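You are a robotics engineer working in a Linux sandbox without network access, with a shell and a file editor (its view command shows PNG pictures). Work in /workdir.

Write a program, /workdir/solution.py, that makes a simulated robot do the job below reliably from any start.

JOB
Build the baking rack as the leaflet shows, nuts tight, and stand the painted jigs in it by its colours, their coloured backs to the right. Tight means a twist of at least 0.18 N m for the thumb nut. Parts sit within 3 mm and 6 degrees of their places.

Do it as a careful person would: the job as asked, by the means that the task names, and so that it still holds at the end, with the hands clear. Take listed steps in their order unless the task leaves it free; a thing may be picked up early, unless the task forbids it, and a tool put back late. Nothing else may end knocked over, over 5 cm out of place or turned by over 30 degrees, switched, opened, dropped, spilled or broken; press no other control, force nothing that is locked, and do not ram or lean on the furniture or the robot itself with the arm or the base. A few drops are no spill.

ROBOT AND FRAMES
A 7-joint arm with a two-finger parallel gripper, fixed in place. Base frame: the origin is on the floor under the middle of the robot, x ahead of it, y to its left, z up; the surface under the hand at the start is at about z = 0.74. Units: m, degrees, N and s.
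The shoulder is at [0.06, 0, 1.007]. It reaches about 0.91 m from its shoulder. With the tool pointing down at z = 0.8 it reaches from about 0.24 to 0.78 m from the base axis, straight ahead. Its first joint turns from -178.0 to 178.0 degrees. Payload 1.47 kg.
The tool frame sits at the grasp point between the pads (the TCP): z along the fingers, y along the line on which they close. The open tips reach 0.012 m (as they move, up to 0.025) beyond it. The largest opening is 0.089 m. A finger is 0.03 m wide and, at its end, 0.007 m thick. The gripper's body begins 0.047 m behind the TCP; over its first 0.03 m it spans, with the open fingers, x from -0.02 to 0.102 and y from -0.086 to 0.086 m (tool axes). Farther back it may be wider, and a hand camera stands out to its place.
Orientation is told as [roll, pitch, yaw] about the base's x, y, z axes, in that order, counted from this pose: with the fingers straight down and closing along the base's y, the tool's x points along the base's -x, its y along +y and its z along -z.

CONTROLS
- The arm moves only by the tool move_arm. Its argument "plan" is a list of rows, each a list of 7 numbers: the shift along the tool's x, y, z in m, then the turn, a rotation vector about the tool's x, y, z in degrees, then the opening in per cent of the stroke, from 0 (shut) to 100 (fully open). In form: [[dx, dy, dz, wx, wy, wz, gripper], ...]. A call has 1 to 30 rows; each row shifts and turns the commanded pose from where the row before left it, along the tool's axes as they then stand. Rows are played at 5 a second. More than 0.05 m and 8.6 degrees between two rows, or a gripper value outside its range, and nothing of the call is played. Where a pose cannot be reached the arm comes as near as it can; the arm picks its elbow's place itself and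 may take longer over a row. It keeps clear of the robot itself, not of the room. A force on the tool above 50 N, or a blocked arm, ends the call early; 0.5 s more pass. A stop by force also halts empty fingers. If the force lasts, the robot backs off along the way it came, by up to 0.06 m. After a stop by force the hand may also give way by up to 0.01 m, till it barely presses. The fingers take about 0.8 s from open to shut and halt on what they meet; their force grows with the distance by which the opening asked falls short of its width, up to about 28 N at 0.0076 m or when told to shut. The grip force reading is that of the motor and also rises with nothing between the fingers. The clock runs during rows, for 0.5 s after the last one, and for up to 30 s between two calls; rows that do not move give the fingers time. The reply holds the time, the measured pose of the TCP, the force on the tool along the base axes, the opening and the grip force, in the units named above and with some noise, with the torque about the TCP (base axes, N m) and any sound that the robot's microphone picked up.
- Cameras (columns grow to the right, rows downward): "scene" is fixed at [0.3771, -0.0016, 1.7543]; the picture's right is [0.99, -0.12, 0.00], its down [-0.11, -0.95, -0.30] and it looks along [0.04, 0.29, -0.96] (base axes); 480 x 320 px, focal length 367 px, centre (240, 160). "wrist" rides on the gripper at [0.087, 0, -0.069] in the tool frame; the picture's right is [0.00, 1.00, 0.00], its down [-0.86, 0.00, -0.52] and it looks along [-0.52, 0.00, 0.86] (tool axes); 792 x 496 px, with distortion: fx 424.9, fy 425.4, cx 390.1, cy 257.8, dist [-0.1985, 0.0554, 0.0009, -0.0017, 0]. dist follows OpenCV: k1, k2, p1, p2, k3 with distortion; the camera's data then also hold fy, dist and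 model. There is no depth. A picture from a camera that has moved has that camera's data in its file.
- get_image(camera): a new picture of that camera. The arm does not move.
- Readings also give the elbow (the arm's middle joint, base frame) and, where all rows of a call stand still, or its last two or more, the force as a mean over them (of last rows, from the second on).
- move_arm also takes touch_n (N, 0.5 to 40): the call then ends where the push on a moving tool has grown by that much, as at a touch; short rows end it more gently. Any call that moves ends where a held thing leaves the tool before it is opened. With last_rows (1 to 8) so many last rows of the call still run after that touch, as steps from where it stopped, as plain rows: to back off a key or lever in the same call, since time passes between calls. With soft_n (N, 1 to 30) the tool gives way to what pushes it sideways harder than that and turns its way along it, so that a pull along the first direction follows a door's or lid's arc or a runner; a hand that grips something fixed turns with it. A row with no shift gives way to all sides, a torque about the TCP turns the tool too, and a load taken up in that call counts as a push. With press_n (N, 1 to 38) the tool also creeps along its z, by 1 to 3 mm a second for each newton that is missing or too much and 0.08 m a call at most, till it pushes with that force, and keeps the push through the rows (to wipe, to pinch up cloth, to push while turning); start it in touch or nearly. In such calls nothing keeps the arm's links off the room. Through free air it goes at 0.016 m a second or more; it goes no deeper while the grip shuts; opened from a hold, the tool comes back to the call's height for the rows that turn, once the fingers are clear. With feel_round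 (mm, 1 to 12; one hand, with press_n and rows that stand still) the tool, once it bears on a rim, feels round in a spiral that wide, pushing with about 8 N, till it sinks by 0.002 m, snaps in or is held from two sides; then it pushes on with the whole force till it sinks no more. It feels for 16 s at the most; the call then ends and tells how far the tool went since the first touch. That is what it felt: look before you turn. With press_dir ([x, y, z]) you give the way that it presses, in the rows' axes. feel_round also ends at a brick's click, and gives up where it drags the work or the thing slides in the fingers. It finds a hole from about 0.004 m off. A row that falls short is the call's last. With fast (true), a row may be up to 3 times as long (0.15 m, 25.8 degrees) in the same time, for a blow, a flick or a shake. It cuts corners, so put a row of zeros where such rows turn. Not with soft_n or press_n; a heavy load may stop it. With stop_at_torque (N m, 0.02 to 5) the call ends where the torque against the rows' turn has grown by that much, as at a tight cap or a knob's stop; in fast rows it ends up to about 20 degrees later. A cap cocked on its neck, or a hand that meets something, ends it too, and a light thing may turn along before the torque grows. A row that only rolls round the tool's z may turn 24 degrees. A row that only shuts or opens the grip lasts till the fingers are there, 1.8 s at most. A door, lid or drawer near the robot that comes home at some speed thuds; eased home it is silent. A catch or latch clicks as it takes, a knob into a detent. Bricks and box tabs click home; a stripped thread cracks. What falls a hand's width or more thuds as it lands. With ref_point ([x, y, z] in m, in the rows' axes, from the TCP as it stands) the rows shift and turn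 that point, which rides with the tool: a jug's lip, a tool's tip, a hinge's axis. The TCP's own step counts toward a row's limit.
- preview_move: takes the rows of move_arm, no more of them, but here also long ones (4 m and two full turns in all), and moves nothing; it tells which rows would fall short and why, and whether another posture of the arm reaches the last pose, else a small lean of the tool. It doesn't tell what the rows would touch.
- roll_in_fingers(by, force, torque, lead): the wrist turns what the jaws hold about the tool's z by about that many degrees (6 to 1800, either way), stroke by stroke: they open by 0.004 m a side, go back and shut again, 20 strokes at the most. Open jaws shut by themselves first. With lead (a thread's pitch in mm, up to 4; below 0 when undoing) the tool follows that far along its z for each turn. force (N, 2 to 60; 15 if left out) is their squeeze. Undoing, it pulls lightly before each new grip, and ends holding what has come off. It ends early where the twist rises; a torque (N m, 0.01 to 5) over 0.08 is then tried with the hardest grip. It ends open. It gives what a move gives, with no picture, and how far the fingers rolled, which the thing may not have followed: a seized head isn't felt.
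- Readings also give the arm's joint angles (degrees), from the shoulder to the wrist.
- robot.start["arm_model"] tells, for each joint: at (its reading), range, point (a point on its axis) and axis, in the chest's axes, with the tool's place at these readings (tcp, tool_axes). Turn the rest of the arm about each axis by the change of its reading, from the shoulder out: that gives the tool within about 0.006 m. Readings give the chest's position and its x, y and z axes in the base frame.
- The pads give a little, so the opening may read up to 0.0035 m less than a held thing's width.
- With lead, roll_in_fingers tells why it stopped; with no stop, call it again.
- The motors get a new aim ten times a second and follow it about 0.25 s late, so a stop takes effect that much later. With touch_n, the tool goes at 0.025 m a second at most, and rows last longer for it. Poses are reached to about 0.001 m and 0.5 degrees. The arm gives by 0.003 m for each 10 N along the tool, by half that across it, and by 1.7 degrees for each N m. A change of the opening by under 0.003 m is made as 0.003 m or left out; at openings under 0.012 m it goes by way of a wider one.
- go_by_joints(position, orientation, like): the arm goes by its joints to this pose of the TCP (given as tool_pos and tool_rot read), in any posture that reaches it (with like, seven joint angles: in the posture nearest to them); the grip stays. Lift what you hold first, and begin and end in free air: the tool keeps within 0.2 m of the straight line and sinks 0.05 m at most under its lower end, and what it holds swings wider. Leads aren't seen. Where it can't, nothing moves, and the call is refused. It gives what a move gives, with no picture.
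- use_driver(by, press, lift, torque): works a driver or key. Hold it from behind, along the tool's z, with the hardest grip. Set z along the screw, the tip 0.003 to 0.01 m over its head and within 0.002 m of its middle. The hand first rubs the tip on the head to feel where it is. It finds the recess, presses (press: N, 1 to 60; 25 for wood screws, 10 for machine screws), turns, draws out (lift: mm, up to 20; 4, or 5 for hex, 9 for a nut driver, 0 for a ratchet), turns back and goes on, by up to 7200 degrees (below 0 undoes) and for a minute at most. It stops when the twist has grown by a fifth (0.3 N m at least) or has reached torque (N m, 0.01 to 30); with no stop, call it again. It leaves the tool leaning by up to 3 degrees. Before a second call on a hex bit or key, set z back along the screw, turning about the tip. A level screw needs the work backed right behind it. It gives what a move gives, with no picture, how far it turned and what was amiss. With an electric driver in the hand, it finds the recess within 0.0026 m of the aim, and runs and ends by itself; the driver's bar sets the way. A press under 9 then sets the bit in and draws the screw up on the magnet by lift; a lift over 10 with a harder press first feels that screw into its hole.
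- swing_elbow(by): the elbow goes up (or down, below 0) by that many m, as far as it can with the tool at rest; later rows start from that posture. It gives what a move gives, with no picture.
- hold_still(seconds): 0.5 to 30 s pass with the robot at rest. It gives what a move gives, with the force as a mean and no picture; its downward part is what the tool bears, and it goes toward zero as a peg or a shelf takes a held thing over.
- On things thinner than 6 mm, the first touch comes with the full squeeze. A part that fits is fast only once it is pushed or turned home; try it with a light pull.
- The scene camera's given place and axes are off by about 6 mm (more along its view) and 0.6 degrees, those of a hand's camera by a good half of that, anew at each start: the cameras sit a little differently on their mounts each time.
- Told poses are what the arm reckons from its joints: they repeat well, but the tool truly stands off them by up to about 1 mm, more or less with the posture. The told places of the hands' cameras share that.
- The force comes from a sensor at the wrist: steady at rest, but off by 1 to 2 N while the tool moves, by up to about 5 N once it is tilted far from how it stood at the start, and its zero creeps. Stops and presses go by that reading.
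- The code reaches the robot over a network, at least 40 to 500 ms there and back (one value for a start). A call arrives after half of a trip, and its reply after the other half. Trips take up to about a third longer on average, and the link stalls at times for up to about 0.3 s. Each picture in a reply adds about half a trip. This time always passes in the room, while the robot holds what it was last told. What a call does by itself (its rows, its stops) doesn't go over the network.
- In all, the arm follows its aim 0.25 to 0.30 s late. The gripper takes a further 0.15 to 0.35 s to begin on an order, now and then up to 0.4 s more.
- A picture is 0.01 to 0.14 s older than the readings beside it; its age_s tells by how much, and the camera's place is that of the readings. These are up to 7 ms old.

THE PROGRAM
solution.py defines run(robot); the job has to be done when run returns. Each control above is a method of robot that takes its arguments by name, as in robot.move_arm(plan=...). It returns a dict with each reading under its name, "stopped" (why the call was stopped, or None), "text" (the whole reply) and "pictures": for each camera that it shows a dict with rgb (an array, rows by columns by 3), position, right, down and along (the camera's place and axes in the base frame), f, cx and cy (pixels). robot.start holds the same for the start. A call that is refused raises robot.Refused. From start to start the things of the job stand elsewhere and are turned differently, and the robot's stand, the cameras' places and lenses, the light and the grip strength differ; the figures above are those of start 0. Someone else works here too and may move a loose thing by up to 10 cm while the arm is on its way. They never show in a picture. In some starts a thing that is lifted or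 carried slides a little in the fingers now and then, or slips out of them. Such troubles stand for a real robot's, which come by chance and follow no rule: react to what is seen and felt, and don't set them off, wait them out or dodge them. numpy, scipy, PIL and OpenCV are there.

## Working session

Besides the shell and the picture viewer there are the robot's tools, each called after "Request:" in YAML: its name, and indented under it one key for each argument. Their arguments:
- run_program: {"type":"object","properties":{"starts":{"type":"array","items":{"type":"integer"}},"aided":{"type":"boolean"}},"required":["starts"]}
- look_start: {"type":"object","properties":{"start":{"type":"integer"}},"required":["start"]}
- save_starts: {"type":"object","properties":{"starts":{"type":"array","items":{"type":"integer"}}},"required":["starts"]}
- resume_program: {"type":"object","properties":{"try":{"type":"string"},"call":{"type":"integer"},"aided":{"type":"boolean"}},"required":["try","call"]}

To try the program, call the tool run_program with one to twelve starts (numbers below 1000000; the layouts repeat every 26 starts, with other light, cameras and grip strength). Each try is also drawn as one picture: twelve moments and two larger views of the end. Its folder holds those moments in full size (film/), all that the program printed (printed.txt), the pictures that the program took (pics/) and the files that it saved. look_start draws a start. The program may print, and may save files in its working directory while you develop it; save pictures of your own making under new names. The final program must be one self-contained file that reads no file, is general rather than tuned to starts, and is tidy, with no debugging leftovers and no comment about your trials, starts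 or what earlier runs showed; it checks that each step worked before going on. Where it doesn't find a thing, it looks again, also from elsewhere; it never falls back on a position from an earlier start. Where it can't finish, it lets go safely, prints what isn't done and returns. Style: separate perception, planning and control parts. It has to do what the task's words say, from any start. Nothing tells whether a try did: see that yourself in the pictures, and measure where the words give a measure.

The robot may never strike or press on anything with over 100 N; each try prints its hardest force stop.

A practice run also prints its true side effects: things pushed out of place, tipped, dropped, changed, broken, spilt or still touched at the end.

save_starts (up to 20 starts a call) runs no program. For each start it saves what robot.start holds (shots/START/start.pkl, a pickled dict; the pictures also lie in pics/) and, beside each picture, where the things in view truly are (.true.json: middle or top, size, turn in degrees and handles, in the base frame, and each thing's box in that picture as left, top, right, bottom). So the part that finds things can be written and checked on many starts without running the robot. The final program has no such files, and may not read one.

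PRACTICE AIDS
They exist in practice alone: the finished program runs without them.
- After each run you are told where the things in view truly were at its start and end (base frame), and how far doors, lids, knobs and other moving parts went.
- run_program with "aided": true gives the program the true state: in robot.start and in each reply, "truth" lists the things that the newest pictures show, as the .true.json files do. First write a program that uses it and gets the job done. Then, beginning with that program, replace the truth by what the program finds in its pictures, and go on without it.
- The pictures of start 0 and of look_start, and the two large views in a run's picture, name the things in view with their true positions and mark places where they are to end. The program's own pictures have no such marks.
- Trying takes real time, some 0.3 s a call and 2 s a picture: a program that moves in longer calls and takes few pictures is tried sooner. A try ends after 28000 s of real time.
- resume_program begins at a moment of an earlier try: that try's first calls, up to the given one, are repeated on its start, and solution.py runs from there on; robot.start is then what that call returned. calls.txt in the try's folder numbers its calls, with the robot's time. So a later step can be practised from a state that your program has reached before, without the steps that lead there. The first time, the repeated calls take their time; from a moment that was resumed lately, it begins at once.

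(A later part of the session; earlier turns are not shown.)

```bash
cd /workdir; cat src/65_looking.py src/70_worker.py src/80_job.py
```

```text
# ======================================================================================
# Control: travelling and looking
# ======================================================================================

class Scout:
    """Takes the hand about above the things, and keeps the scene up to date with its camera."""

    def __init__(self, robot):
        self.robot, self.arm = robot, Arm(robot)
        self.camera = WristCamera(robot.start)
        self.scene = Scene(self.camera, self.arm.kinematics.shoulder)
        self.held, self.hold = None, None         # the part in the fingers, the tool's pose in its frame

    def picture(self):
        return View(self.camera, self.robot.get_image(camera="wrist")["pictures"]["wrist"])

    def reach(self):
        return Reach(self.arm.kinematics, self.scene.others(self.held), self.scene.table)

    def hand(self):
        width = round(self.arm.width, 3)
        hand = hand_between(width, width)
        return hand.holding(apply(inverse(self.hold), self.held.shape.skin)) if self.held else hand

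    def rise(self):
        """Goes straight up to the travel height."""
        lack = self.scene.table + TRAVEL_HEIGHT - self.hand().lowest(self.arm.aim)
        if lack > 2 * MM:
            self.arm.move(shifted(self.arm.aim, lack * Z))

    def swing(self, posture, tool, splits=3):
        """Goes to a posture by the joints: in one go, else in parts, else by rows along the same way."""
        arm = self.arm
        try:
            arm.swing(posture, tool)
        except NoWay:
            middle = (arm.posture + posture) / 2
            if splits:
                self.swing(middle, arm.kinematics.tool_at(middle), splits - 1)
                self.swing(posture, tool, splits - 1)
            else:
                arm.move(arm.kinematics.tool_at(middle), tool, step=0.015)
        if arm.stopped:
            raise Trouble(f"stopped on the way ({arm.stopped})")

    def travel(self, station, reach):
        arm = self.arm
        way = reach.route(arm.posture, station.posture, self.hand())
        if way:
            for posture in way[:-1]:
                self.swing(posture, arm.kinematics.tool_at(posture))
            self.swing(station.posture, station.above)
        if not way or distance(arm.tool[:3, 3], station.above[:3, 3]) > 5 * MM or turn_between(arm.tool, station.above) > 3:
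            arm.kinematics.refused.append(station.posture)
            raise NoWay("there is no clear way for the arm")

    def views_of(self, target, count=2, span=0.2, headroom=TRAVEL_HEIGHT, earlier=(), near_side=False):
        """Pictures of the target from sides that differ from each other and from the earlier ones."""
        if self.arm.opening < FULL_OPENING:
            self.arm.set_opening(FULL_OPENING)
        reach, views = self.reach(), list(earlier)
        blocks = Blocks(thing for thing in self.scene.things if distance(thing.centre, target) > 0.03)
        options = reach.viewpoints(self.camera.mount, target, span, headroom, blocks)
        if near_side:
            outward = unit((target - self.arm.kinematics.shoulder) * (1, 1, 0))
            options = [(back, station) for back, station in options if back @ outward < 0.2]

        def cost(option):
            back, station = option
            apart = min((angle_between(back, view.eye - target) for view in views), default=90)
            return station.cost + np.abs(station.posture - self.arm.posture).max() / 100 + max(0, 38 - apart) / 6

        while options and len(views) < len(earlier) + count:
            options.sort(key=cost)
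            _, station = options.pop(0)
            try:
                self.travel(station, reach)
            except NoWay:
                continue
            views.append(self.picture())
        return views

    def look_at(self, target, count=2, span=0.2, earlier=()):
        self.scene.update(self.views_of(target, count, span, earlier=earlier))

    def spot(self, across, away):
        """A point on the table, from the stand along its edges: to the right and away from the robot."""
        stand = self.scene.stand.pose
        side = np.sign(stand[:3, 1] @ (stand[:3, 3] - self.arm.kinematics.shoulder))
        return apply(stand, (side * across, side * away, 0))

    def high_views(self, targets):
        return [view for target in targets for view in self.views_of(target, 2, 0.4, 0.29, near_side=True)]

    def find_stand(self):
        """Looks from high up where the scene camera points and, failing that, all round."""
        overview, shoulder = self.robot.start["pictures"]["scene"], self.arm.kinematics.shoulder
        eye, along = np.array(overview["position"]), np.array(overview["along"])
        aim = eye + along * (self.scene.table - eye[2]) / along[2]
        for turn in (0, 30, -30, 65, -65, 100, -100):
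            target = shoulder + rot(Z, turn) @ (aim - shoulder)
            views = self.high_views([target])
            calibrate(self.camera, views, [], (30, 20, 12, 6, 3))
            if self.scene.find_stand(views, target, 0.27):
                return views
        raise Trouble("the stand was not found")

    def first_survey(self):
        views = self.find_stand()
        views += self.high_views([self.spot(-0.15, 0.02), self.spot(0.33, 0.02)])
        self.scene.find_furniture(views)
        views += self.sweep(0.0, 1)
        self.scene.find_furniture(views)
        self.scene.update(views)

    def sweep(self, offset, count):
        """Pictures of the whole work area."""
        across = np.linspace(-0.26, 0.29, 6) + offset
        spots = [(x, -0.15 + offset) for x in across] + [(x, 0.05 + offset) for x in across[::-1]]
        views = []
        for spot in spots:
            last = views[-1:]
            views += self.views_of(self.spot(*spot), count, 0.27, earlier=last)[len(last):]
        return views
# ======================================================================================
# Control: handling the parts
# ======================================================================================

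def unmoved(part, planned, leniency):
    """Whether the part is near enough to the pose for which a move was planned."""
    turned = (turn_between(part.pose, planned) / 1.5 if part.shape is JIG
              else turn_between(part.pose, planned) * 4 if part.shape is BAR
              else angle_between(part.pose[:3, 2], planned[:3, 2]))
    return distance(part.centre, replace(part, pose=planned).centre) < 3 * MM * leniency and turned < 8 * leniency


class Worker(Scout):
    """Carries out single moves. Each one ends with the hand empty and at the travel height."""

    NUT_TORQUE = 0.28         # N m, well over the 0.18 that counts as tight
    THREAD_PITCH = 1.0        # in millimetres
    DRAG_FORCE = 4.0
    STUD_PROBES = [(0, 0), (0, 1.8), (0, -1.8), (1.8, 0), (-1.8, 0), (1.8, 1.8), (-1.8, -1.8)]    # in millimetres
    SLOT_PROBES = [(0, 0), (0, 2), (0, -2), (0, 3.8), (0, -3.8)]

    def lower(self, tool, force=5.0, slowly=0.006, via=(), step=0.002):
        """Goes to the pose, feeling for a touch and slowly at the end. Tells how far it stopped short."""
        arm = self.arm
        if distance(arm.aim[:3, 3], tool[:3, 3]) > slowly + 2 * MM:
            back = unit((arm.aim, *via)[-1][:3, 3] - tool[:3, 3])
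            arm.move(*via, shifted(tool, slowly * back), step=0.015, touch_n=max(force, 6))
        else:
            arm.stopped = None
        if slowly and not arm.stopped:
            arm.move(tool, step=step, touch_n=force)
        self.check_hold()
        return distance(arm.tool[:3, 3], tool[:3, 3]) if arm.stopped else 0.0

    def check_hold(self):
        if self.held and self.arm.width < 6 * MM:
            raise Trouble(f"the {self.held.name} slipped out of the fingers")

    def approach(self, move):
        """Brings the fingers to just over the part. Gives the tool's pose as the newest pictures have it."""
        arm, scene, part, station = self.arm, self.scene, move.part, move.pick
        planned = part.pose
        if arm.opening < FULL_OPENING:
            arm.set_opening(FULL_OPENING)
        self.travel(station, self.reach())
        self.confirm(move, planned)
        arm.set_opening(station.opening)
        over = shifted(station.tool, 0.025 * way_out(station.tool) + 0.012 * Z)
        if self.lower(over, slowly=0):
            part.failed_picks.append(station.tool)
            raise Trouble(f"something is in the way of the {part.name}")
        self.confirm(move, planned)
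        anchor = JIG_HEAD if part.shape is JIG else inverse(planned)[:3] @ station.tool @ (0, 0, 0.015, 1)
        shift = apply(part.pose, anchor) - apply(planned, anchor)
        turn = rotvec(part.pose[:3, :3] @ planned[:3, :3].T)[2] * (abs(planned[2, 2]) < 0.9 or part.shape is BAR)
        swivel = pose(p=apply(planned, anchor)) @ pose(rot(Z, np.degrees(turn))) @ pose(p=-apply(planned, anchor))
        return shifted(swivel @ station.tool, shift * (1, 1, 0) + max(shift[2], 0) * Z)

    def confirm(self, move, planned):
        """Takes a picture and raises Stale if the plan no longer fits what it shows."""
        part, scene = move.part, self.scene
        changed = scene.update([self.picture()])
        hand = hand_between(move.grasp.width if move.grasp else 0, move.pick.opening)
        crowded = changed and not Terrain(scene.others(part), scene.table, scene.robot).clears(
            move.pick.tool[None], hand, -MM)[0]
        if (part not in scene.things or not unmoved(part, planned, 1 + part.doubts // 2)
                or (crowded and part.doubts < 4) or (part.quality < 0.15 and part.doubts < 2)):
            part.doubts += 1
            raise Stale(planned[:3, 3])

    def grip(self, move):
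        arm, part = self.arm, move.part
        tool = self.approach(move)
        if self.lower(tool, 4, via=[shifted(tool, 0.025 * way_out(tool))]) > 3.5 * MM:
            part.failed_picks.append(tool)
            raise Trouble(f"the fingers met something beside the {part.name}")
        arm.set_opening(0)
        if abs(arm.width - move.grasp.width) > (5 if part.shape is JIG else 3.5) * MM:
            part.failed_picks.append(tool)
            if arm.width < 6 * MM and len(part.failed_picks) > 1:
                self.scene.things.remove(part)
            arm.set_opening(move.pick.opening)
            raise Trouble(f"the fingers missed the {part.name}")
        part.doubts, part.failed_picks = 0, part.failed_picks[-1:]
        off = (inverse(tool) @ arm.tool)[:3, 3] * (1, 0, 1)
        return move.grasp.carried @ pose(p=off)

    def let_go(self, opening):
        arm = self.arm
        arm.set_opening(opening)
        if self.held:
            self.held.pose, self.held.views = arm.tool @ inverse(self.hold), []
        self.held = None
        arm.move(shifted(arm.aim, 0.03 * way_out(arm.aim)), step=0.008)
        self.rise()

    def carry_out(self, move):
        if isinstance(move, Transfer):
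            self.transfer(move)
        elif isinstance(move, Tightening):
            self.grip(move)
            self.tighten(move.part, move.goal.pose)
            self.let_go(self.arm.opening)
            self.look_at(move.part.centre, span=0.17)
        elif move.grasp:
            self.pull(move)
        else:
            self.drag(move)

    # ---- sliding

    def drag(self, move):
        arm, part = self.arm, move.part
        tool = self.approach(move)
        arm.rest(3)
        press = {"press_n": max(1.0, self.DRAG_FORCE + arm.force[2]), "press_dir": (-arm.tool[2, :3]).tolist()}
        part.handled += 0.25
        if not self.lower(shifted(tool, -5 * MM * Z), 2, 0.013) or arm.tool[2, 3] > tool[2, 3] + 7 * MM:
            part.failed_picks.append(tool)
            raise Trouble(f"the fingers did not come to bear on the {part.name}")
        arm.rest(4, **press)
        before, shift = part.centre, move.end[:3, 3] - move.pick.tool[:3, 3]
        arm.move(shifted(arm.aim, shift), step=0.004, **press)
        part.pose, part.views = shifted(part.pose, (arm.tool[:3, 3] - tool[:3, 3]) * (1, 1, 0)), []
        self.rise()
        self.look_at(part.centre)
        if distance(part.centre, before) < 0.4 * np.linalg.norm(shift):
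            part.failed_picks.append(tool)

    def pull(self, move):
        arm, stand = self.arm, self.scene.stand
        stand.handled += 1
        self.grip(move)
        start = arm.tool
        arm.move(move.end, step=0.003, touch_n=20)
        self.scene.move_large(stand, level(arm.tool @ inverse(start) @ stand.pose, stand.pose[2, 3]))
        self.let_go(move.pick.opening)
        self.look_at(stand.centre, span=0.3)

    # ---- carrying

    def transfer(self, move):
        arm, part = self.arm, move.part
        self.hold = self.grip(move)
        self.held = part
        part.handled += 1
        arm.move(shifted(arm.aim, 0.03 * Z), step=0.005, touch_n=12)
        self.check_hold()
        if arm.stopped:
            part.failed_picks.append(move.pick.tool)
            self.let_go(move.pick.opening)
            raise Trouble(f"the {part.name} is caught on something")
        self.rise()
        self.look_at_held()
        goal = self.deliver(move.grasp.width, [move.goal], move.choices)
        if goal is None:
            raise Trouble(f"the {part.name} would not go into its place")
        self.look_at(part.centre, span=0.17)

    def look_at_held(self):
        self.check_hold()
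        view = self.picture()
        self.hold, self.held.quality = find_hold(view, self.held.shape, self.hold)
        self.held.pose = view.tool @ inverse(self.hold)
        self.scene.update([view], self.held)

    def deliver(self, width, *choices, attempts=4):
        """Takes the held part to the best goal that the first workable choice offers and leaves it."""
        part = self.held
        for attempt in range(attempts):
            planner = Planner(self.arm.kinematics, part, self.scene.others(part), self.scene.table)
            grasp = Grasp(self.hold, width)
            placings = (planner.placing(grasp, goals) for goals in choices)
            goal, station = next(filter(None, placings), (None, None))
            if goal is None:
                return None
            try:
                self.travel(station, planner.reach)
            except NoWay:
                continue
            self.check_hold()
            if not self.lower(shifted(station.tool, (goal.depth + 0.014) * Z), slowly=0):
                self.look_at_held()
                tool = goal.pose @ self.hold
                if distance(tool[:3, 3], station.tool[:3, 3]) < 5 * MM and turn_between(tool, station.tool) < 10:
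                    if self.seat(goal, tool, attempt > 1):
                        self.leave_at(goal, station.opening)
                        return goal
                    if part.shape is JIG and by_the_edges(self.hold):
                        self.hold = on_facet(self.hold, -facet_of(self.hold))
            self.rise()
            self.look_at_held()
        return None

    def leave_at(self, goal, opening):
        part = self.held
        if goal.final and part.shape is NUT:
            self.tighten(part, goal.pose)
        self.let_go(max(opening, self.arm.opening))
        if goal.base:
            part.pose = goal.pose @ (inverse(JIG_ENTERING) @ JIG_IN_SLOT if part.shape is JIG else np.eye(4))

    def seat(self, goal, tool, widely):
        """Lowers the held part to its goal. Tells whether it may be let go."""
        if goal.base is None:
            return self.lower(shifted(tool, -MM * Z), 3) < 8 * MM
        if self.held.shape is JIG:
            return any(self.probe(goal, tool, spot, goal.depth - 10 * MM, goal.depth - 8 * MM, 3.5)
                       and self.lower(self.over(goal, tool, spot, 0), 4, goal.depth) < 7.5 * MM
                       for spot in self.SLOT_PROBES[:5 if widely else 3])
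        if self.held.shape is NUT:
            return any(self.probe(goal, tool, spot, THREAD_START - 3 * MM, (THREAD_START + goal.depth) / 2, 2.5)
                       for spot in self.STUD_PROBES)
        return self.onto_studs(goal, tool)

    @staticmethod
    def over(goal, tool, spot, height):
        return shifted(tool, goal.pose[:3, :3] @ (spot[0] * MM, spot[1] * MM, 0) * (1, 1, 0) + height * Z)

    def probe(self, goal, tool, spot, lowest, entered, force):
        """Feels for the way in at a spot beside the aim. Tells whether the part came lower than `entered`."""
        arm, clear = self.arm, self.over(goal, tool, spot, goal.depth + 3 * MM)
        arm.move(shifted(arm.aim, (clear[2, 3] - arm.aim[2, 3]) * Z), clear, step=0.005, touch_n=8)
        self.lower(self.over(goal, tool, spot, lowest), force, goal.depth + 3 * MM, step=0.0012)
        return arm.tool[2, 3] - tool[2, 3] < entered

    def onto_studs(self, goal, tool):
        arm = self.arm
        arm.move(shifted(tool, (goal.depth + 4 * MM) * Z), step=0.005, touch_n=5)
        if self.lower(shifted(tool, (goal.depth - 7 * MM) * Z), 5, 0.012) > 2.5 * MM:
            arm.rest(3, press_n=5, feel_round=3, press_dir=(-arm.tool[2, :3]).tolist())
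            self.check_hold()
            if arm.tool[2, 3] - tool[2, 3] > goal.depth - 2 * MM:
                return False
        self.lower(shifted(arm.aim, (tool[2, 3] + 0.5 * MM - arm.aim[2, 3]) * Z), 7, 0.004)
        return arm.tool[2, 3] - tool[2, 3] < goal.depth - 7 * MM

    def tighten(self, nut, seat):
        """Runs the nut down its stud until it takes the torque. The hand is round the nut."""
        arm = self.arm
        square = pose(axes_from(-Z, arm.tool[:3, 0]), (*seat[:2, 3], arm.tool[2, 3]))
        if distance(square[:3, 3], arm.tool[:3, 3]) > 2.5 * MM or turn_between(square, arm.tool) > 2.5:
            arm.set_opening((NUT_WIDTH + 9) * MM)
            arm.move(square, step=0.002)
            arm.set_opening(0)
        arm.rest(3, press_n=4)
        self.held = None
        for _ in range(4):
            arm.call("roll_in_fingers", by=1080, force=15, torque=self.NUT_TORQUE, lead=self.THREAD_PITCH)
            arm.opening = arm.width
            if arm.stopped or arm.tool[2, 3] < square[2, 3] - THREAD_START - 2.5 * MM:
                break
        nut.tight = "torque asked for" in (arm.stopped or "")
        nut.pose, nut.views = seat, []

    def recover(self):
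        """After a mishap: sets down what the hand holds, clears off and looks at what is where."""
        arm, scene = self.arm, self.scene
        spot = np.append(arm.tool[:2, 3], scene.table)
        if self.held and arm.width > 6 * MM:
            part = self.held
            self.rise()
            self.held.pose = arm.tool @ inverse(self.hold)
            planner = Planner(arm.kinematics, part, scene.others(part), scene.table)
            if self.deliver(round(arm.width, 3), table_goals(scene, planner)) is None:
                self.lower(shifted(arm.aim, (scene.table - self.hand().lowest(arm.aim)) * Z), 3)
                self.let_go(arm.width + 9 * MM)
            spot = part.centre
        elif self.held:
            scene.things.remove(self.held)
            self.held = None
        self.rise()
        self.look_at(spot, 3, 0.25)
# ======================================================================================
# The job
# ======================================================================================

class Job:
    MOVES_PER_PLACE = 8
    TIME_LIMIT = 9000         # in seconds

    def __init__(self, robot):
        self.worker = Worker(robot)
        self.scene, self.steps = self.worker.scene, leaflet_steps()
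        self.strategy, self.searches = None, 0

    def do(self):
        self.worker.first_survey()
        self.strategy = Strategy(self.worker.arm.kinematics, self.scene, self.steps)
        for _ in range(3):
            for step in self.steps:
                if not self.complete(step) and step[0].shape is not JIG:
                    return
            if self.check_rack():
                return

    def complete(self, step):
        """Works on one step of the leaflet. Tells whether it is done."""
        patience = 6 + self.MOVES_PER_PLACE * len(self.take_stock(step))
        while (places := self.take_stock(step)) and patience > 0 and self.worker.arm.reading["t"] < self.TIME_LIMIT:
            try:
                patience -= 1 if self.work_toward(places) else 5
            except Stale as stale:
                patience -= 0.5
                self.safely(self.worker.rise)
                self.safely(self.worker.look_at, stale.spot, 2, 0.22)
            except Trouble as trouble:
                patience -= 1
                print(trouble)
                self.safely(self.worker.recover)
        return not places

    def safely(self, action, *arguments):
        try:
            action(*arguments)
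        except Trouble as trouble:
            print(f"while sorting that out: {trouble}")
            self.worker.recover()

    def work_toward(self, places):
        """Makes the next move and tells whether there was one. If not, it looks at the parts anew."""
        if self.scene.missing() > self.scene.lost or not self.strategy.parts_for(places):
            self.search()
        move = self.strategy.next_move(places)
        if move:
            self.worker.carry_out(move)
            return True
        print("no move was found for: " + ", ".join(place.name for place in places))
        for part in self.strategy.parts_for(places):
            self.worker.look_at(part.centre, 3, 0.17)
        return False

    def search(self):
        """Looks the whole work area over for missing parts, from other points each time."""
        self.searches += 1
        self.scene.update(self.worker.sweep(0.03 * np.sin(2.4 * self.searches), 1))
        self.scene.lost = self.scene.missing()

    def take_stock(self, step):
        """Counts the parts that were seen to sit at places of this step as built in; gives the open places."""
        for place in step:
            for part in filter(place.takes, self.scene.things):
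                if (not place.part and part.views and misfit(part, place, self.scene.stand) < 1
                        and (part.shape is not NUT or part.tight)):
                    place.part, part.built_in = part, True
                    part.pose = seated(part, place, self.scene.stand)
        return [place for place in step if not place.part]

    def check_rack(self):
        """Looks the finished rack over. Tells whether all jigs still stand in their places."""
        rows = [step for step in self.steps if step[0].shape is JIG]
        for place in itertools.chain(*rows):
            if place.part:
                place.part.built_in, place.part = False, None
        self.worker.look_at(self.scene.stand.centre + 0.07 * Z, 4, 0.2)
        return not any([self.take_stock(row) for row in rows])

    def leave(self):
        """Lets go, takes the hand clear and tells what is not done."""
        if self.worker.held:
            self.safely(self.worker.recover)
        self.worker.rise()
        undone = [place.name for step in self.steps for place in step if not place.part]
        print("Not done: " + ", ".join(undone) if undone else "The rack is built and all jigs stand in it.")


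def run(robot):
    job = Job(robot)
    try:
        job.do()
    except Trouble as trouble:
        print(f"Giving up: {trouble}")
    job.leave()
```

```bash
cd /workdir; cat src/20_shapes.py src/30_labeller.py
```

```text
# ======================================================================================
# Models of the things (dimensions in millimetres)
# ======================================================================================

# What a pixel can show, one bit each.
(FLOOR, TABLE, WOOD, PAPER, PLATE, HOLDER_TOP, BAR_TOP, FLANK, HOLE, STUD, BRASS, BRASS_END, KNURL,
 NUT_TOP, BELLY, EYE, WIRE, BLUE, BRONZE, PINK, GREEN, FINGER) = (1 << bit for bit in range(22))
COLOURS = {"blue": BLUE, "bronze": BRONZE, "pink": PINK, "green": GREEN}
PAINT = BLUE | BRONZE | PINK | GREEN
BRIGHT_METAL = HOLDER_TOP | BAR_TOP
GREY_METAL = PLATE | FLOOR                        # from close by, the two look alike

PLATE_HEIGHT = 8
STUD_X = 106
BAR_HEIGHT, EAR_THICKNESS, BAR_WIDTH = 28, 10, 18
BAR_SLOTS = (-72, -36, 0, 36, 72)
HOLDER_HEIGHT = 30
HOLDER_SLOTS = tuple(itertools.product((-22, 22), (-92, -46, 0, 46, 92)))
NUT_HEIGHT, NUT_WIDTH = 15, 25
SPACER_WIDTH = 14
JIG_THICKNESS = 12
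JIG_HEAD = np.array([-4.5, 0, 23]) * MM          # where a jig's head is thickest
JIG_HOOK = np.array([4, 0, -38.5]) * MM          # the lowest point of its hook
JIG_IN_SLOT = pose(rot(Y, -7), np.array([-8.5, 0, 14]) * MM)   # seen from the mouth of the slot
JIG_ENTERING = pose(rot(Y, -4), np.array([-6, 0, 14]) * MM)    # with its hook in the slot's middle
JIG_EDGES = pose(rot(Y, 9), np.array([-4.6, 0, 22]) * MM)      # x runs across its head, belly to back
FACET_ANGLE = 13.5            # belly and back are ridges: pinched there, a jig spins onto a facet


def by_the_edges(hold):
    """Whether a tool with this pose in a jig's frame pinches its belly and its back."""
    return abs(hold[0, 1]) > 0.7


def spin_in(hold):
    x, y, _ = JIG_EDGES[:3, :3].T @ hold[:3, 1]
    return np.degrees(np.arctan(y / x))


def facet_of(hold):
    return 1 if spin_in(hold) > 0 else -1


def on_facet(hold, side):
    """The hold on a jig's edges once the jig has spun onto the facet on this side of its back."""
    return JIG_EDGES @ pose(rot(Z, side * FACET_ANGLE - spin_in(hold))) @ inverse(JIG_EDGES) @ hold


def circle(radius, z, centre=(0, 0), count=20):
    angles = np.arange(count) * 2 * np.pi / count
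    return np.column_stack([centre[0] + radius * np.cos(angles),
                            centre[1] + radius * np.sin(angles), np.full(count, z)])


def rectangle(half_x, half_y, z, centre=(0, 0)):
    return np.array([[centre[0] + a * half_x, centre[1] + b * half_y, z]
                     for a, b in ((1, -1), (1, 1), (-1, 1), (-1, -1))], float)


def spread_over(quads, spacing):
    """Points all over four-cornered faces, about `spacing` apart."""
    points = []
    for a, b, c, d in quads:
        u, v = (np.linspace(0, 1, int(max(distance(p, q), distance(r, s)) / spacing) + 2)[:, None]
                for p, q, r, s in ((a, b, d, c), (a, d, b, c)))
        near, far = a + u * (b - a), d + u * (c - d)
        points.append((near + v[:, None] * (far - near)).reshape(-1, 3))
    return np.vstack(points)


def thinned(points, spacing):
    cells = np.round(points / spacing).astype(int) @ (1, 1 << 16, 1 << 32)
    return points[np.unique(cells, return_index=True)[1]]


class Shape:
    """A surface of labelled faces. The labels in `body` together make up its silhouette."""

    def __init__(self, name, body=0):
        self.name, self.body = name, body
        self.faces, self.face_labels, self.edges = [], [], []
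        self.boxes = []                           # (pose, half sizes) of its solid cores
        self.wire = np.zeros((0, 3))

    def loft(self, rings, labels):
        """Joins rings that run anticlockwise, from the bottom to the top."""
        rings = np.array(rings, float) * MM
        rows, count = len(rings) - 1, rings.shape[1]
        labels = np.broadcast_to(np.reshape(labels, (rows, -1)), (rows, count))
        onward = np.roll(rings, -1, axis=1)
        quads = np.stack([rings[:-1], onward[:-1], onward[1:], rings[1:]], axis=2)
        normals = unit(np.cross(quads[:, :, 2] - quads[:, :, 0], quads[:, :, 3] - quads[:, :, 1]))
        self.faces += list(quads.reshape(-1, 4, 3))
        self.face_labels += list(labels.ravel())

        def side(i, j):
            return normals[i, j], labels[i, j], quads[i, j].mean(axis=0)

        for i, j in itertools.product(range(rows), range(count)):
            self.edges.append((rings[i, j], rings[i + 1, j], side(i, j), side(i, j - 1)))
            if i:
                self.edges.append((rings[i, j], onward[i, j], side(i, j), side(i - 1, j)))
        return self

    def block(self, half_x, half_y, bottom, top, top_label, side_label=0):
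        self.solid((0, 0, (bottom + top) / 2), (half_x, half_y, (top - bottom) / 2))
        return self.loft([rectangle(0, 0, bottom), rectangle(half_x, half_y, bottom),
                          rectangle(half_x, half_y, top), rectangle(0, 0, top)],
                         [side_label, side_label, top_label])

    def solid(self, centre, half_sizes, turn=None):
        self.boxes.append((pose(turn, np.array(centre) * MM), np.array(half_sizes) * MM))
        return self

    def lathe(self, profile, labels, centre=(0, 0), count=20):
        return self.loft([circle(radius, z, centre, count) for radius, z in profile], labels)

    def patch(self, rim, label, hole=False):
        """A flat outline that has `label` inside it or, if it is a hole, around it."""
        rim = np.array(rim, float) * MM
        middle = rim.mean(axis=0)
        normal = unit(np.cross(rim[1] - rim[0], rim[2] - rim[1]))
        for a, b in zip(rim, np.roll(rim, -1, axis=0)):
            toward = a + b - middle if hole else middle
            self.edges.append((a, b, (normal, label, toward), (normal, 0, toward)))
        return self

    def finish(self, spacing):
        """Samples the edges for fitting, the faces for searching and both for collision checks."""
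        starts, ends = (np.array([edge[k] for edge in self.edges]) for k in (0, 1))
        normals, labels, middles = (np.array([[edge[2][k], edge[3][k]] for edge in self.edges])
                                    for k in range(3))
        counts = np.ceil(np.linalg.norm(ends - starts, axis=1) / (spacing * MM) - 1e-6).astype(int)
        index = np.repeat(np.arange(len(counts)), counts)
        shares = np.concatenate([(np.arange(n) + 0.5) / n for n in counts if n])
        self.points = starts[index] + (ends - starts)[index] * shares[:, None]
        self.tangents = unit(ends - starts)[index]
        self.normals, self.labels = normals[index], labels[index]
        self.inward = unit(middles[index] - self.points[:, None])

        self.skin = thinned(np.vstack([spread_over(self.faces, spacing * 0.6 * MM), self.wire]), MM)

        faces, rng = np.array(self.faces), np.random.default_rng(0)
        areas = np.cross(faces[:, 2] - faces[:, 0], faces[:, 3] - faces[:, 1])
        sizes = np.cumsum(np.linalg.norm(areas, axis=1))
        index = np.searchsorted(sizes, (np.arange(100) + 0.5) / 100 * sizes[-1])
        self.marks = np.einsum("nk,nki->ni", rng.dirichlet(np.ones(4), 100), faces[index])
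        self.mark_normals, self.mark_labels = unit(areas[index]), np.array(self.face_labels)[index]
        return self

    def outline(self, eye):
        """The edge samples at which a region ends, seen from `eye`.

        Gives their points, their tangents, the directions into the region and its labels."""
        facing = np.einsum("nki,ni->nk", self.normals, unit(eye - self.points))
        side = np.argmax(np.where(self.labels != 0, facing, -1), axis=1)
        index = np.arange(len(side))
        labels, near, far = self.labels[index, side], facing[index, side], facing[index, 1 - side]
        silhouette = (near > 0) & (far <= 0)
        border = (near > 0.15) & (far > 0) & (self.labels[:, 0] != self.labels[:, 1])
        keep = (silhouette | border) & (labels != 0)
        labels = np.where(silhouette & ((labels & self.body) != 0), self.body, labels)
        along = np.diff(self.wire, axis=0)
        return (np.vstack([self.points[keep], self.wire[1:] - along / 2]),
                np.vstack([self.tangents[keep], unit(along)]),
                np.vstack([self.inward[index, side][keep], np.tile([0.6, 0.8, 0], (len(along), 1))]),
                np.concatenate([labels[keep], np.full(len(along), WIRE)]))


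def make_stand():
    """x runs to the right and y to the rear, where the long studs are."""
    shape = Shape("stand").block(124.8, 62.3, 0, 7.7, GREY_METAL)
    for x, (y, top) in itertools.product((-STUD_X, STUD_X), ((36, 78), (-36, 52.2))):
        shape.lathe([(2.9, 8), (2.9, top - 1), (1.9, top), (0, top)], [STUD] * 3, (x, y), 10)
    return shape.finish(3)


def make_bar():
    shape = Shape("bar").block(118, 9.1, BAR_HEIGHT - EAR_THICKNESS, BAR_HEIGHT, BRIGHT_METAL)
    shape.block(92.5, 9.1, 0, BAR_HEIGHT - EAR_THICKNESS, 0)
    for x in (-STUD_X, STUD_X):
        shape.patch(circle(3.45, BAR_HEIGHT, (x, 0), 12), BRIGHT_METAL, hole=True)
    for x in BAR_SLOTS:
        shape.patch(rectangle(12, 2.9, BAR_HEIGHT, (x, 0)), BRIGHT_METAL, hole=True)
    return shape.finish(3)


def make_holder():
    shape = Shape("holder").block(43.1, 110.1, 0, 30.2, BRIGHT_METAL)
    for centre in HOLDER_SLOTS:
        shape.patch(rectangle(12, 2.9, 30.2, centre), BRIGHT_METAL, hole=True)
    return shape.finish(3)


def make_peg_board():
    shape = Shape("peg board", WOOD).block(53, 114.5, 0, 12, WOOD, WOOD)
    for centre in itertools.product((-25, 25), (-84, -28, 28, 84)):
        shape.lathe([(2.5, 12), (2.5, 19), (0, 19)], [0, 0], centre, 6)
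    return shape.finish(3)


def make_other_board():
    """The board of the other job; what stands on it counts as one block."""
    shape = Shape("other board", WOOD).block(64, 125.5, 0, 12, WOOD, WOOD)
    return shape.loft([rectangle(48, 108, 12), rectangle(48, 108, 55), rectangle(0, 0, 55)], [0, 0]).finish(3)


def make_leaflet():
    """Its foot lies along x, and it leans back toward y."""
    lean = rot(X, 60)
    sheet = rectangle(210, 150, 0, (0, 156)) @ lean.T
    shape = Shape("leaflet").patch(sheet, PAPER).loft([sheet, sheet * 0 + sheet.mean(axis=0)], [0])
    shape.loft([rectangle(330, 10, 500, (0, 200)), rectangle(330, 0, 510, (0, 200))], [0])   # the wall
    return shape.solid(lean @ (0, 156, -3), (211, 156, 3), lean).finish(6)


def make_spacer(name, length):
    end = length / 2 - 0.2
    profile = [(0, -end), (3.2, -end), (7.05, -end), (7.05, end), (3.2, end), (0, end)]
    shape = Shape(name, BRASS | BRASS_END | HOLE)
    shape.length = length
    shape.solid((0, 0, 0), (6.5, 6.5, length / 2 + 1))
    return shape.lathe(profile, [HOLE, BRASS_END, BRASS, BRASS_END, HOLE]).finish(2)


def make_nut():
    profile = [(0, -7.4), (2.9, -7.4), (7, -7.4), (7, -2.1), (12.1, -2.1), (12.4, -1.5),
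               (12.4, 6.8), (12.1, 7.4), (2.9, 7.4), (0, 7.4)]
    shape = Shape("nut", KNURL | NUT_TOP | HOLE)
    shape.length = NUT_HEIGHT
    shape.solid((0, 0, 2.5), (11, 11, 6))
    return shape.lathe(profile, [HOLE] + [KNURL] * 6 + [NUT_TOP, HOLE], count=24).finish(2.5)


def make_jig():
    """z runs from the hook to the nose, x from the white belly to the coloured back."""
    sections = [                                 # z, back, belly, half thickness, paint line
        (-8.2, -4.2, -4.2, 0, -4.2), (-8.2, -2.1, -6.3, 2.1, -4.2), (-6.7, -1.3, -7.1, 2.9, -4.2),
        (-0.5, -1.4, -7, 2.8, -4.2), (0.5, -0.9, -7.5, 3, -4.2), (5, 1.8, -10.3, 4.3, -4.6),
        (10, 3.55, -12.6, 5.4, -5.3), (16, 5, -14.7, 5.9, -5.8), (22, 6.2, -15.4, 6.1, -5.9),
        (27, 7.05, -14.2, 6, -5.1), (31, 7, -11.5, 5.4, -3.5), (35, 6.6, -6.8, 4.2, -0.8),
        (38.3, 5.2, -1.3, 2.2, 2.4), (40, 3.25, 3.25, 0, 3.25)]
    rings = []
    for z, back, belly, thickness, line in sections:
        middle, half = (back + belly) / 2, (back - belly) / 2
        edge = np.arccos((line - middle) / max(half, 1e-3))
        angles = np.concatenate([np.linspace(-edge, edge, 11)[:-1],
                                 np.linspace(edge, 2 * np.pi - edge, 11)[:-1]])
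        rings.append(np.column_stack([middle + half * np.cos(angles), thickness * np.sin(angles),
                                      np.full(20, z)]))
    labels = np.full((len(rings) - 1, 20), PAINT)
    labels[4:, 10:] = BELLY
    shape = Shape("jig", PAINT | BELLY | EYE).loft(rings, labels)
    shape.solid((-4, 0, 20), (10, 6, 15))
    for turn in (-90, 90):
        shape.patch(circle(3.4, 5.9, count=10) @ rot(X, turn).T + (0, 0, 28.9), EYE)
    bend = np.radians(np.linspace(180, 360, 12))
    shape.wire = MM * np.vstack([
        np.linspace((-4.2, 0, -9), (-4.4, 0, -29.5), 10)[:-1],
        np.column_stack([4 + 8.4 * np.cos(bend), 0 * bend, -29.5 + 8.4 * np.sin(bend)]),
        np.linspace((12.4, 0, -29.5), (12.4, 0, -15), 7)[1:]])
    return shape.finish(2.5)


def fingertip(opening):
    """How far the fingers reach beyond the TCP."""
    return float(np.interp(opening, (0.02, 0.03, 0.04, 0.053, 0.07, 0.089),
                           (0.025, 0.0246, 0.0237, 0.0217, 0.018, 0.012)))


def make_open_fingers():
    """The tips of the fully opened fingers, in the tool's frame."""
    shape = Shape("fingers", FINGER)
    for side in (0, 180):
        rings = [rectangle(half, depth, y, (0, -middle)) @ (rot(Z, side) @ rot(X, -90)).T
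                 for half, depth, middle, y in ((0, 0, -7, 44.4), (14.3, 17, -6.8, 44.4),
                                                (14.7, 17, -6.1, 46.6), (14.7, 17, -6.1, 52.2),
                                                (0, 0, -7, 52.2))]
        shape.loft(rings, [FINGER] * 4)
    shape.edges = [edge for edge in shape.edges if max(edge[0][2], edge[1][2]) > 0]
    return shape.finish(1.5)


STAND, BAR, HOLDER, PEG_BOARD = make_stand(), make_bar(), make_holder(), make_peg_board()
OTHER_BOARD, LEAFLET, OPEN_FINGERS = make_other_board(), make_leaflet(), make_open_fingers()
LONG_SPACER, SHORT_SPACER = make_spacer("long spacer", 50), make_spacer("short spacer", 24)
NUT, JIG = make_nut(), make_jig()
SMALL_PARTS = (LONG_SPACER, SHORT_SPACER, NUT, JIG)


@dataclass(eq=False)
class Thing:
    shape: Shape
    pose: np.ndarray
    colour: str = ""
    views: list = field(default_factory=list)     # the pictures that show it where it now is
    quality: float = 1.0                          # of its fit to them
    handled: float = 0                            # how often the hand has moved it
    doubts: int = 0                               # how often a last look has upset a plan for it
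    failed_picks: list = field(default_factory=list)
    tight: bool = False
    built_in: bool = False

    @property
    def name(self):
        return f"{self.colour} {self.shape.name}".strip()

    @property
    def centre(self):
        return apply(self.pose, JIG_HEAD) if self.shape is JIG else self.pose[:3, 3]

    @property
    def skin(self):
        return apply(self.pose, self.shape.skin)


# ======================================================================================
# Perception: what each pixel shows
# ======================================================================================

class PixelLabeller:
    """A small U-Net. Its weights are packed in LABELLER_WEIGHTS at the end of this file."""

    WIDTHS = (8, 16, 24, 36, 48)
    HEAD, LABELS = 16, 22

    def __init__(self):
        widths = self.WIDTHS
        sizes = [("first", 27, widths[0])]
        for k in (1, 2, 3, 4):
            sizes += [(f"down{k}", 4 * widths[k - 1], widths[k]),
                      (f"encode{k}", 9 * widths[k], widths[k])]
        for k in (3, 2, 1):
            sizes += [(f"up{k}", widths[k + 1], widths[k]), (f"decode{k}", 9 * widths[k], widths[k])]
        sizes += [("spread", widths[1], 4 * self.HEAD), ("detail", widths[0], self.HEAD),
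                  ("last", self.HEAD, self.LABELS)]
        data, at, self.layers = base64.b85decode("".join(LABELLER_WEIGHTS.split())), 0, {}
        for name, inputs, outputs in sizes:
            steps = np.frombuffer(data, np.int8, inputs * outputs, at).reshape(inputs, outputs)
            scale, bias = np.frombuffer(data, "<f2", 2 * outputs, at + steps.size).reshape(2, -1)
            self.layers[name] = steps * scale.astype(np.float32), bias.astype(np.float32)
            at += steps.size + 4 * outputs

    def mix(self, x, name):
        weights, bias = self.layers[name]
        return (x.reshape(-1, x.shape[2]) @ weights + bias).reshape(*x.shape[:2], -1)

    def convolve(self, x, name):
        weights, bias = self.layers[name]
        height, width, depth = x.shape
        x = np.pad(x, ((1, 1), (1, 1), (0, 0)))
        rows = np.concatenate([x[:, k:k + width] for k in range(3)], axis=2).reshape(-1, 3 * depth)
        parts = (rows[k * width:(k + height) * width] @ part
                 for k, part in enumerate(weights.reshape(3, 3 * depth, -1)))
        return sum(parts, bias).reshape(height, width, -1)

    def block(self, x, name):
        x = np.maximum(x, 0)
        return np.maximum(x + self.convolve(x, name), 0)

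    def __call__(self, rgb):
        """The two likeliest labels of each pixel (as bit numbers), and the share of the first."""
        height, width = rgb.shape[:2]
        padded = np.pad(rgb, ((0, -height % 16), (0, -width % 16), (0, 0)), "edge")
        red, green, blue = np.log(padded.astype(np.float32) + 16).transpose(2, 0, 1)
        x = np.dstack([(red + green + blue) / 2 - 6.9, 2 * (red - blue) - 0.5,
                       3 * (2 * green - red - blue)])
        levels = [np.maximum(self.convolve(x, "first"), 0)]
        for k in (1, 2, 3, 4):
            x = levels[-1]
            x = np.concatenate([x[i::2, j::2] for i in (0, 1) for j in (0, 1)], axis=2)
            levels.append(self.block(self.mix(x, f"down{k}"), f"encode{k}"))
        x = levels[4]
        for k in (3, 2, 1):
            x = self.block(self.mix(x, f"up{k}").repeat(2, 0).repeat(2, 1) + levels[k], f"decode{k}")

        result = np.zeros((3, *padded.shape[:2]), np.uint8)
        for top in range(0, len(x), 8):
            rows = slice(2 * top, 2 * top + 16)
            band = self.mix(x[top:top + 8], "spread").reshape(8, -1, 2, 2 * self.HEAD)
            band = band.transpose(0, 2, 1, 3).reshape(16, -1, self.HEAD)
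            scores = self.mix(np.maximum(band + self.mix(levels[0][rows], "detail"), 0), "last")
            first = scores.argmax(axis=2)[..., None]
            best = np.take_along_axis(scores, first, 2)
            np.put_along_axis(scores, first, -np.inf, 2)
            second = scores.argmax(axis=2)[..., None]
            share = 255 / (1 + np.exp(np.take_along_axis(scores, second, 2) - best))
            result[:, rows] = first[..., 0], second[..., 0], share[..., 0]
        return result[:, :height, :width]
```

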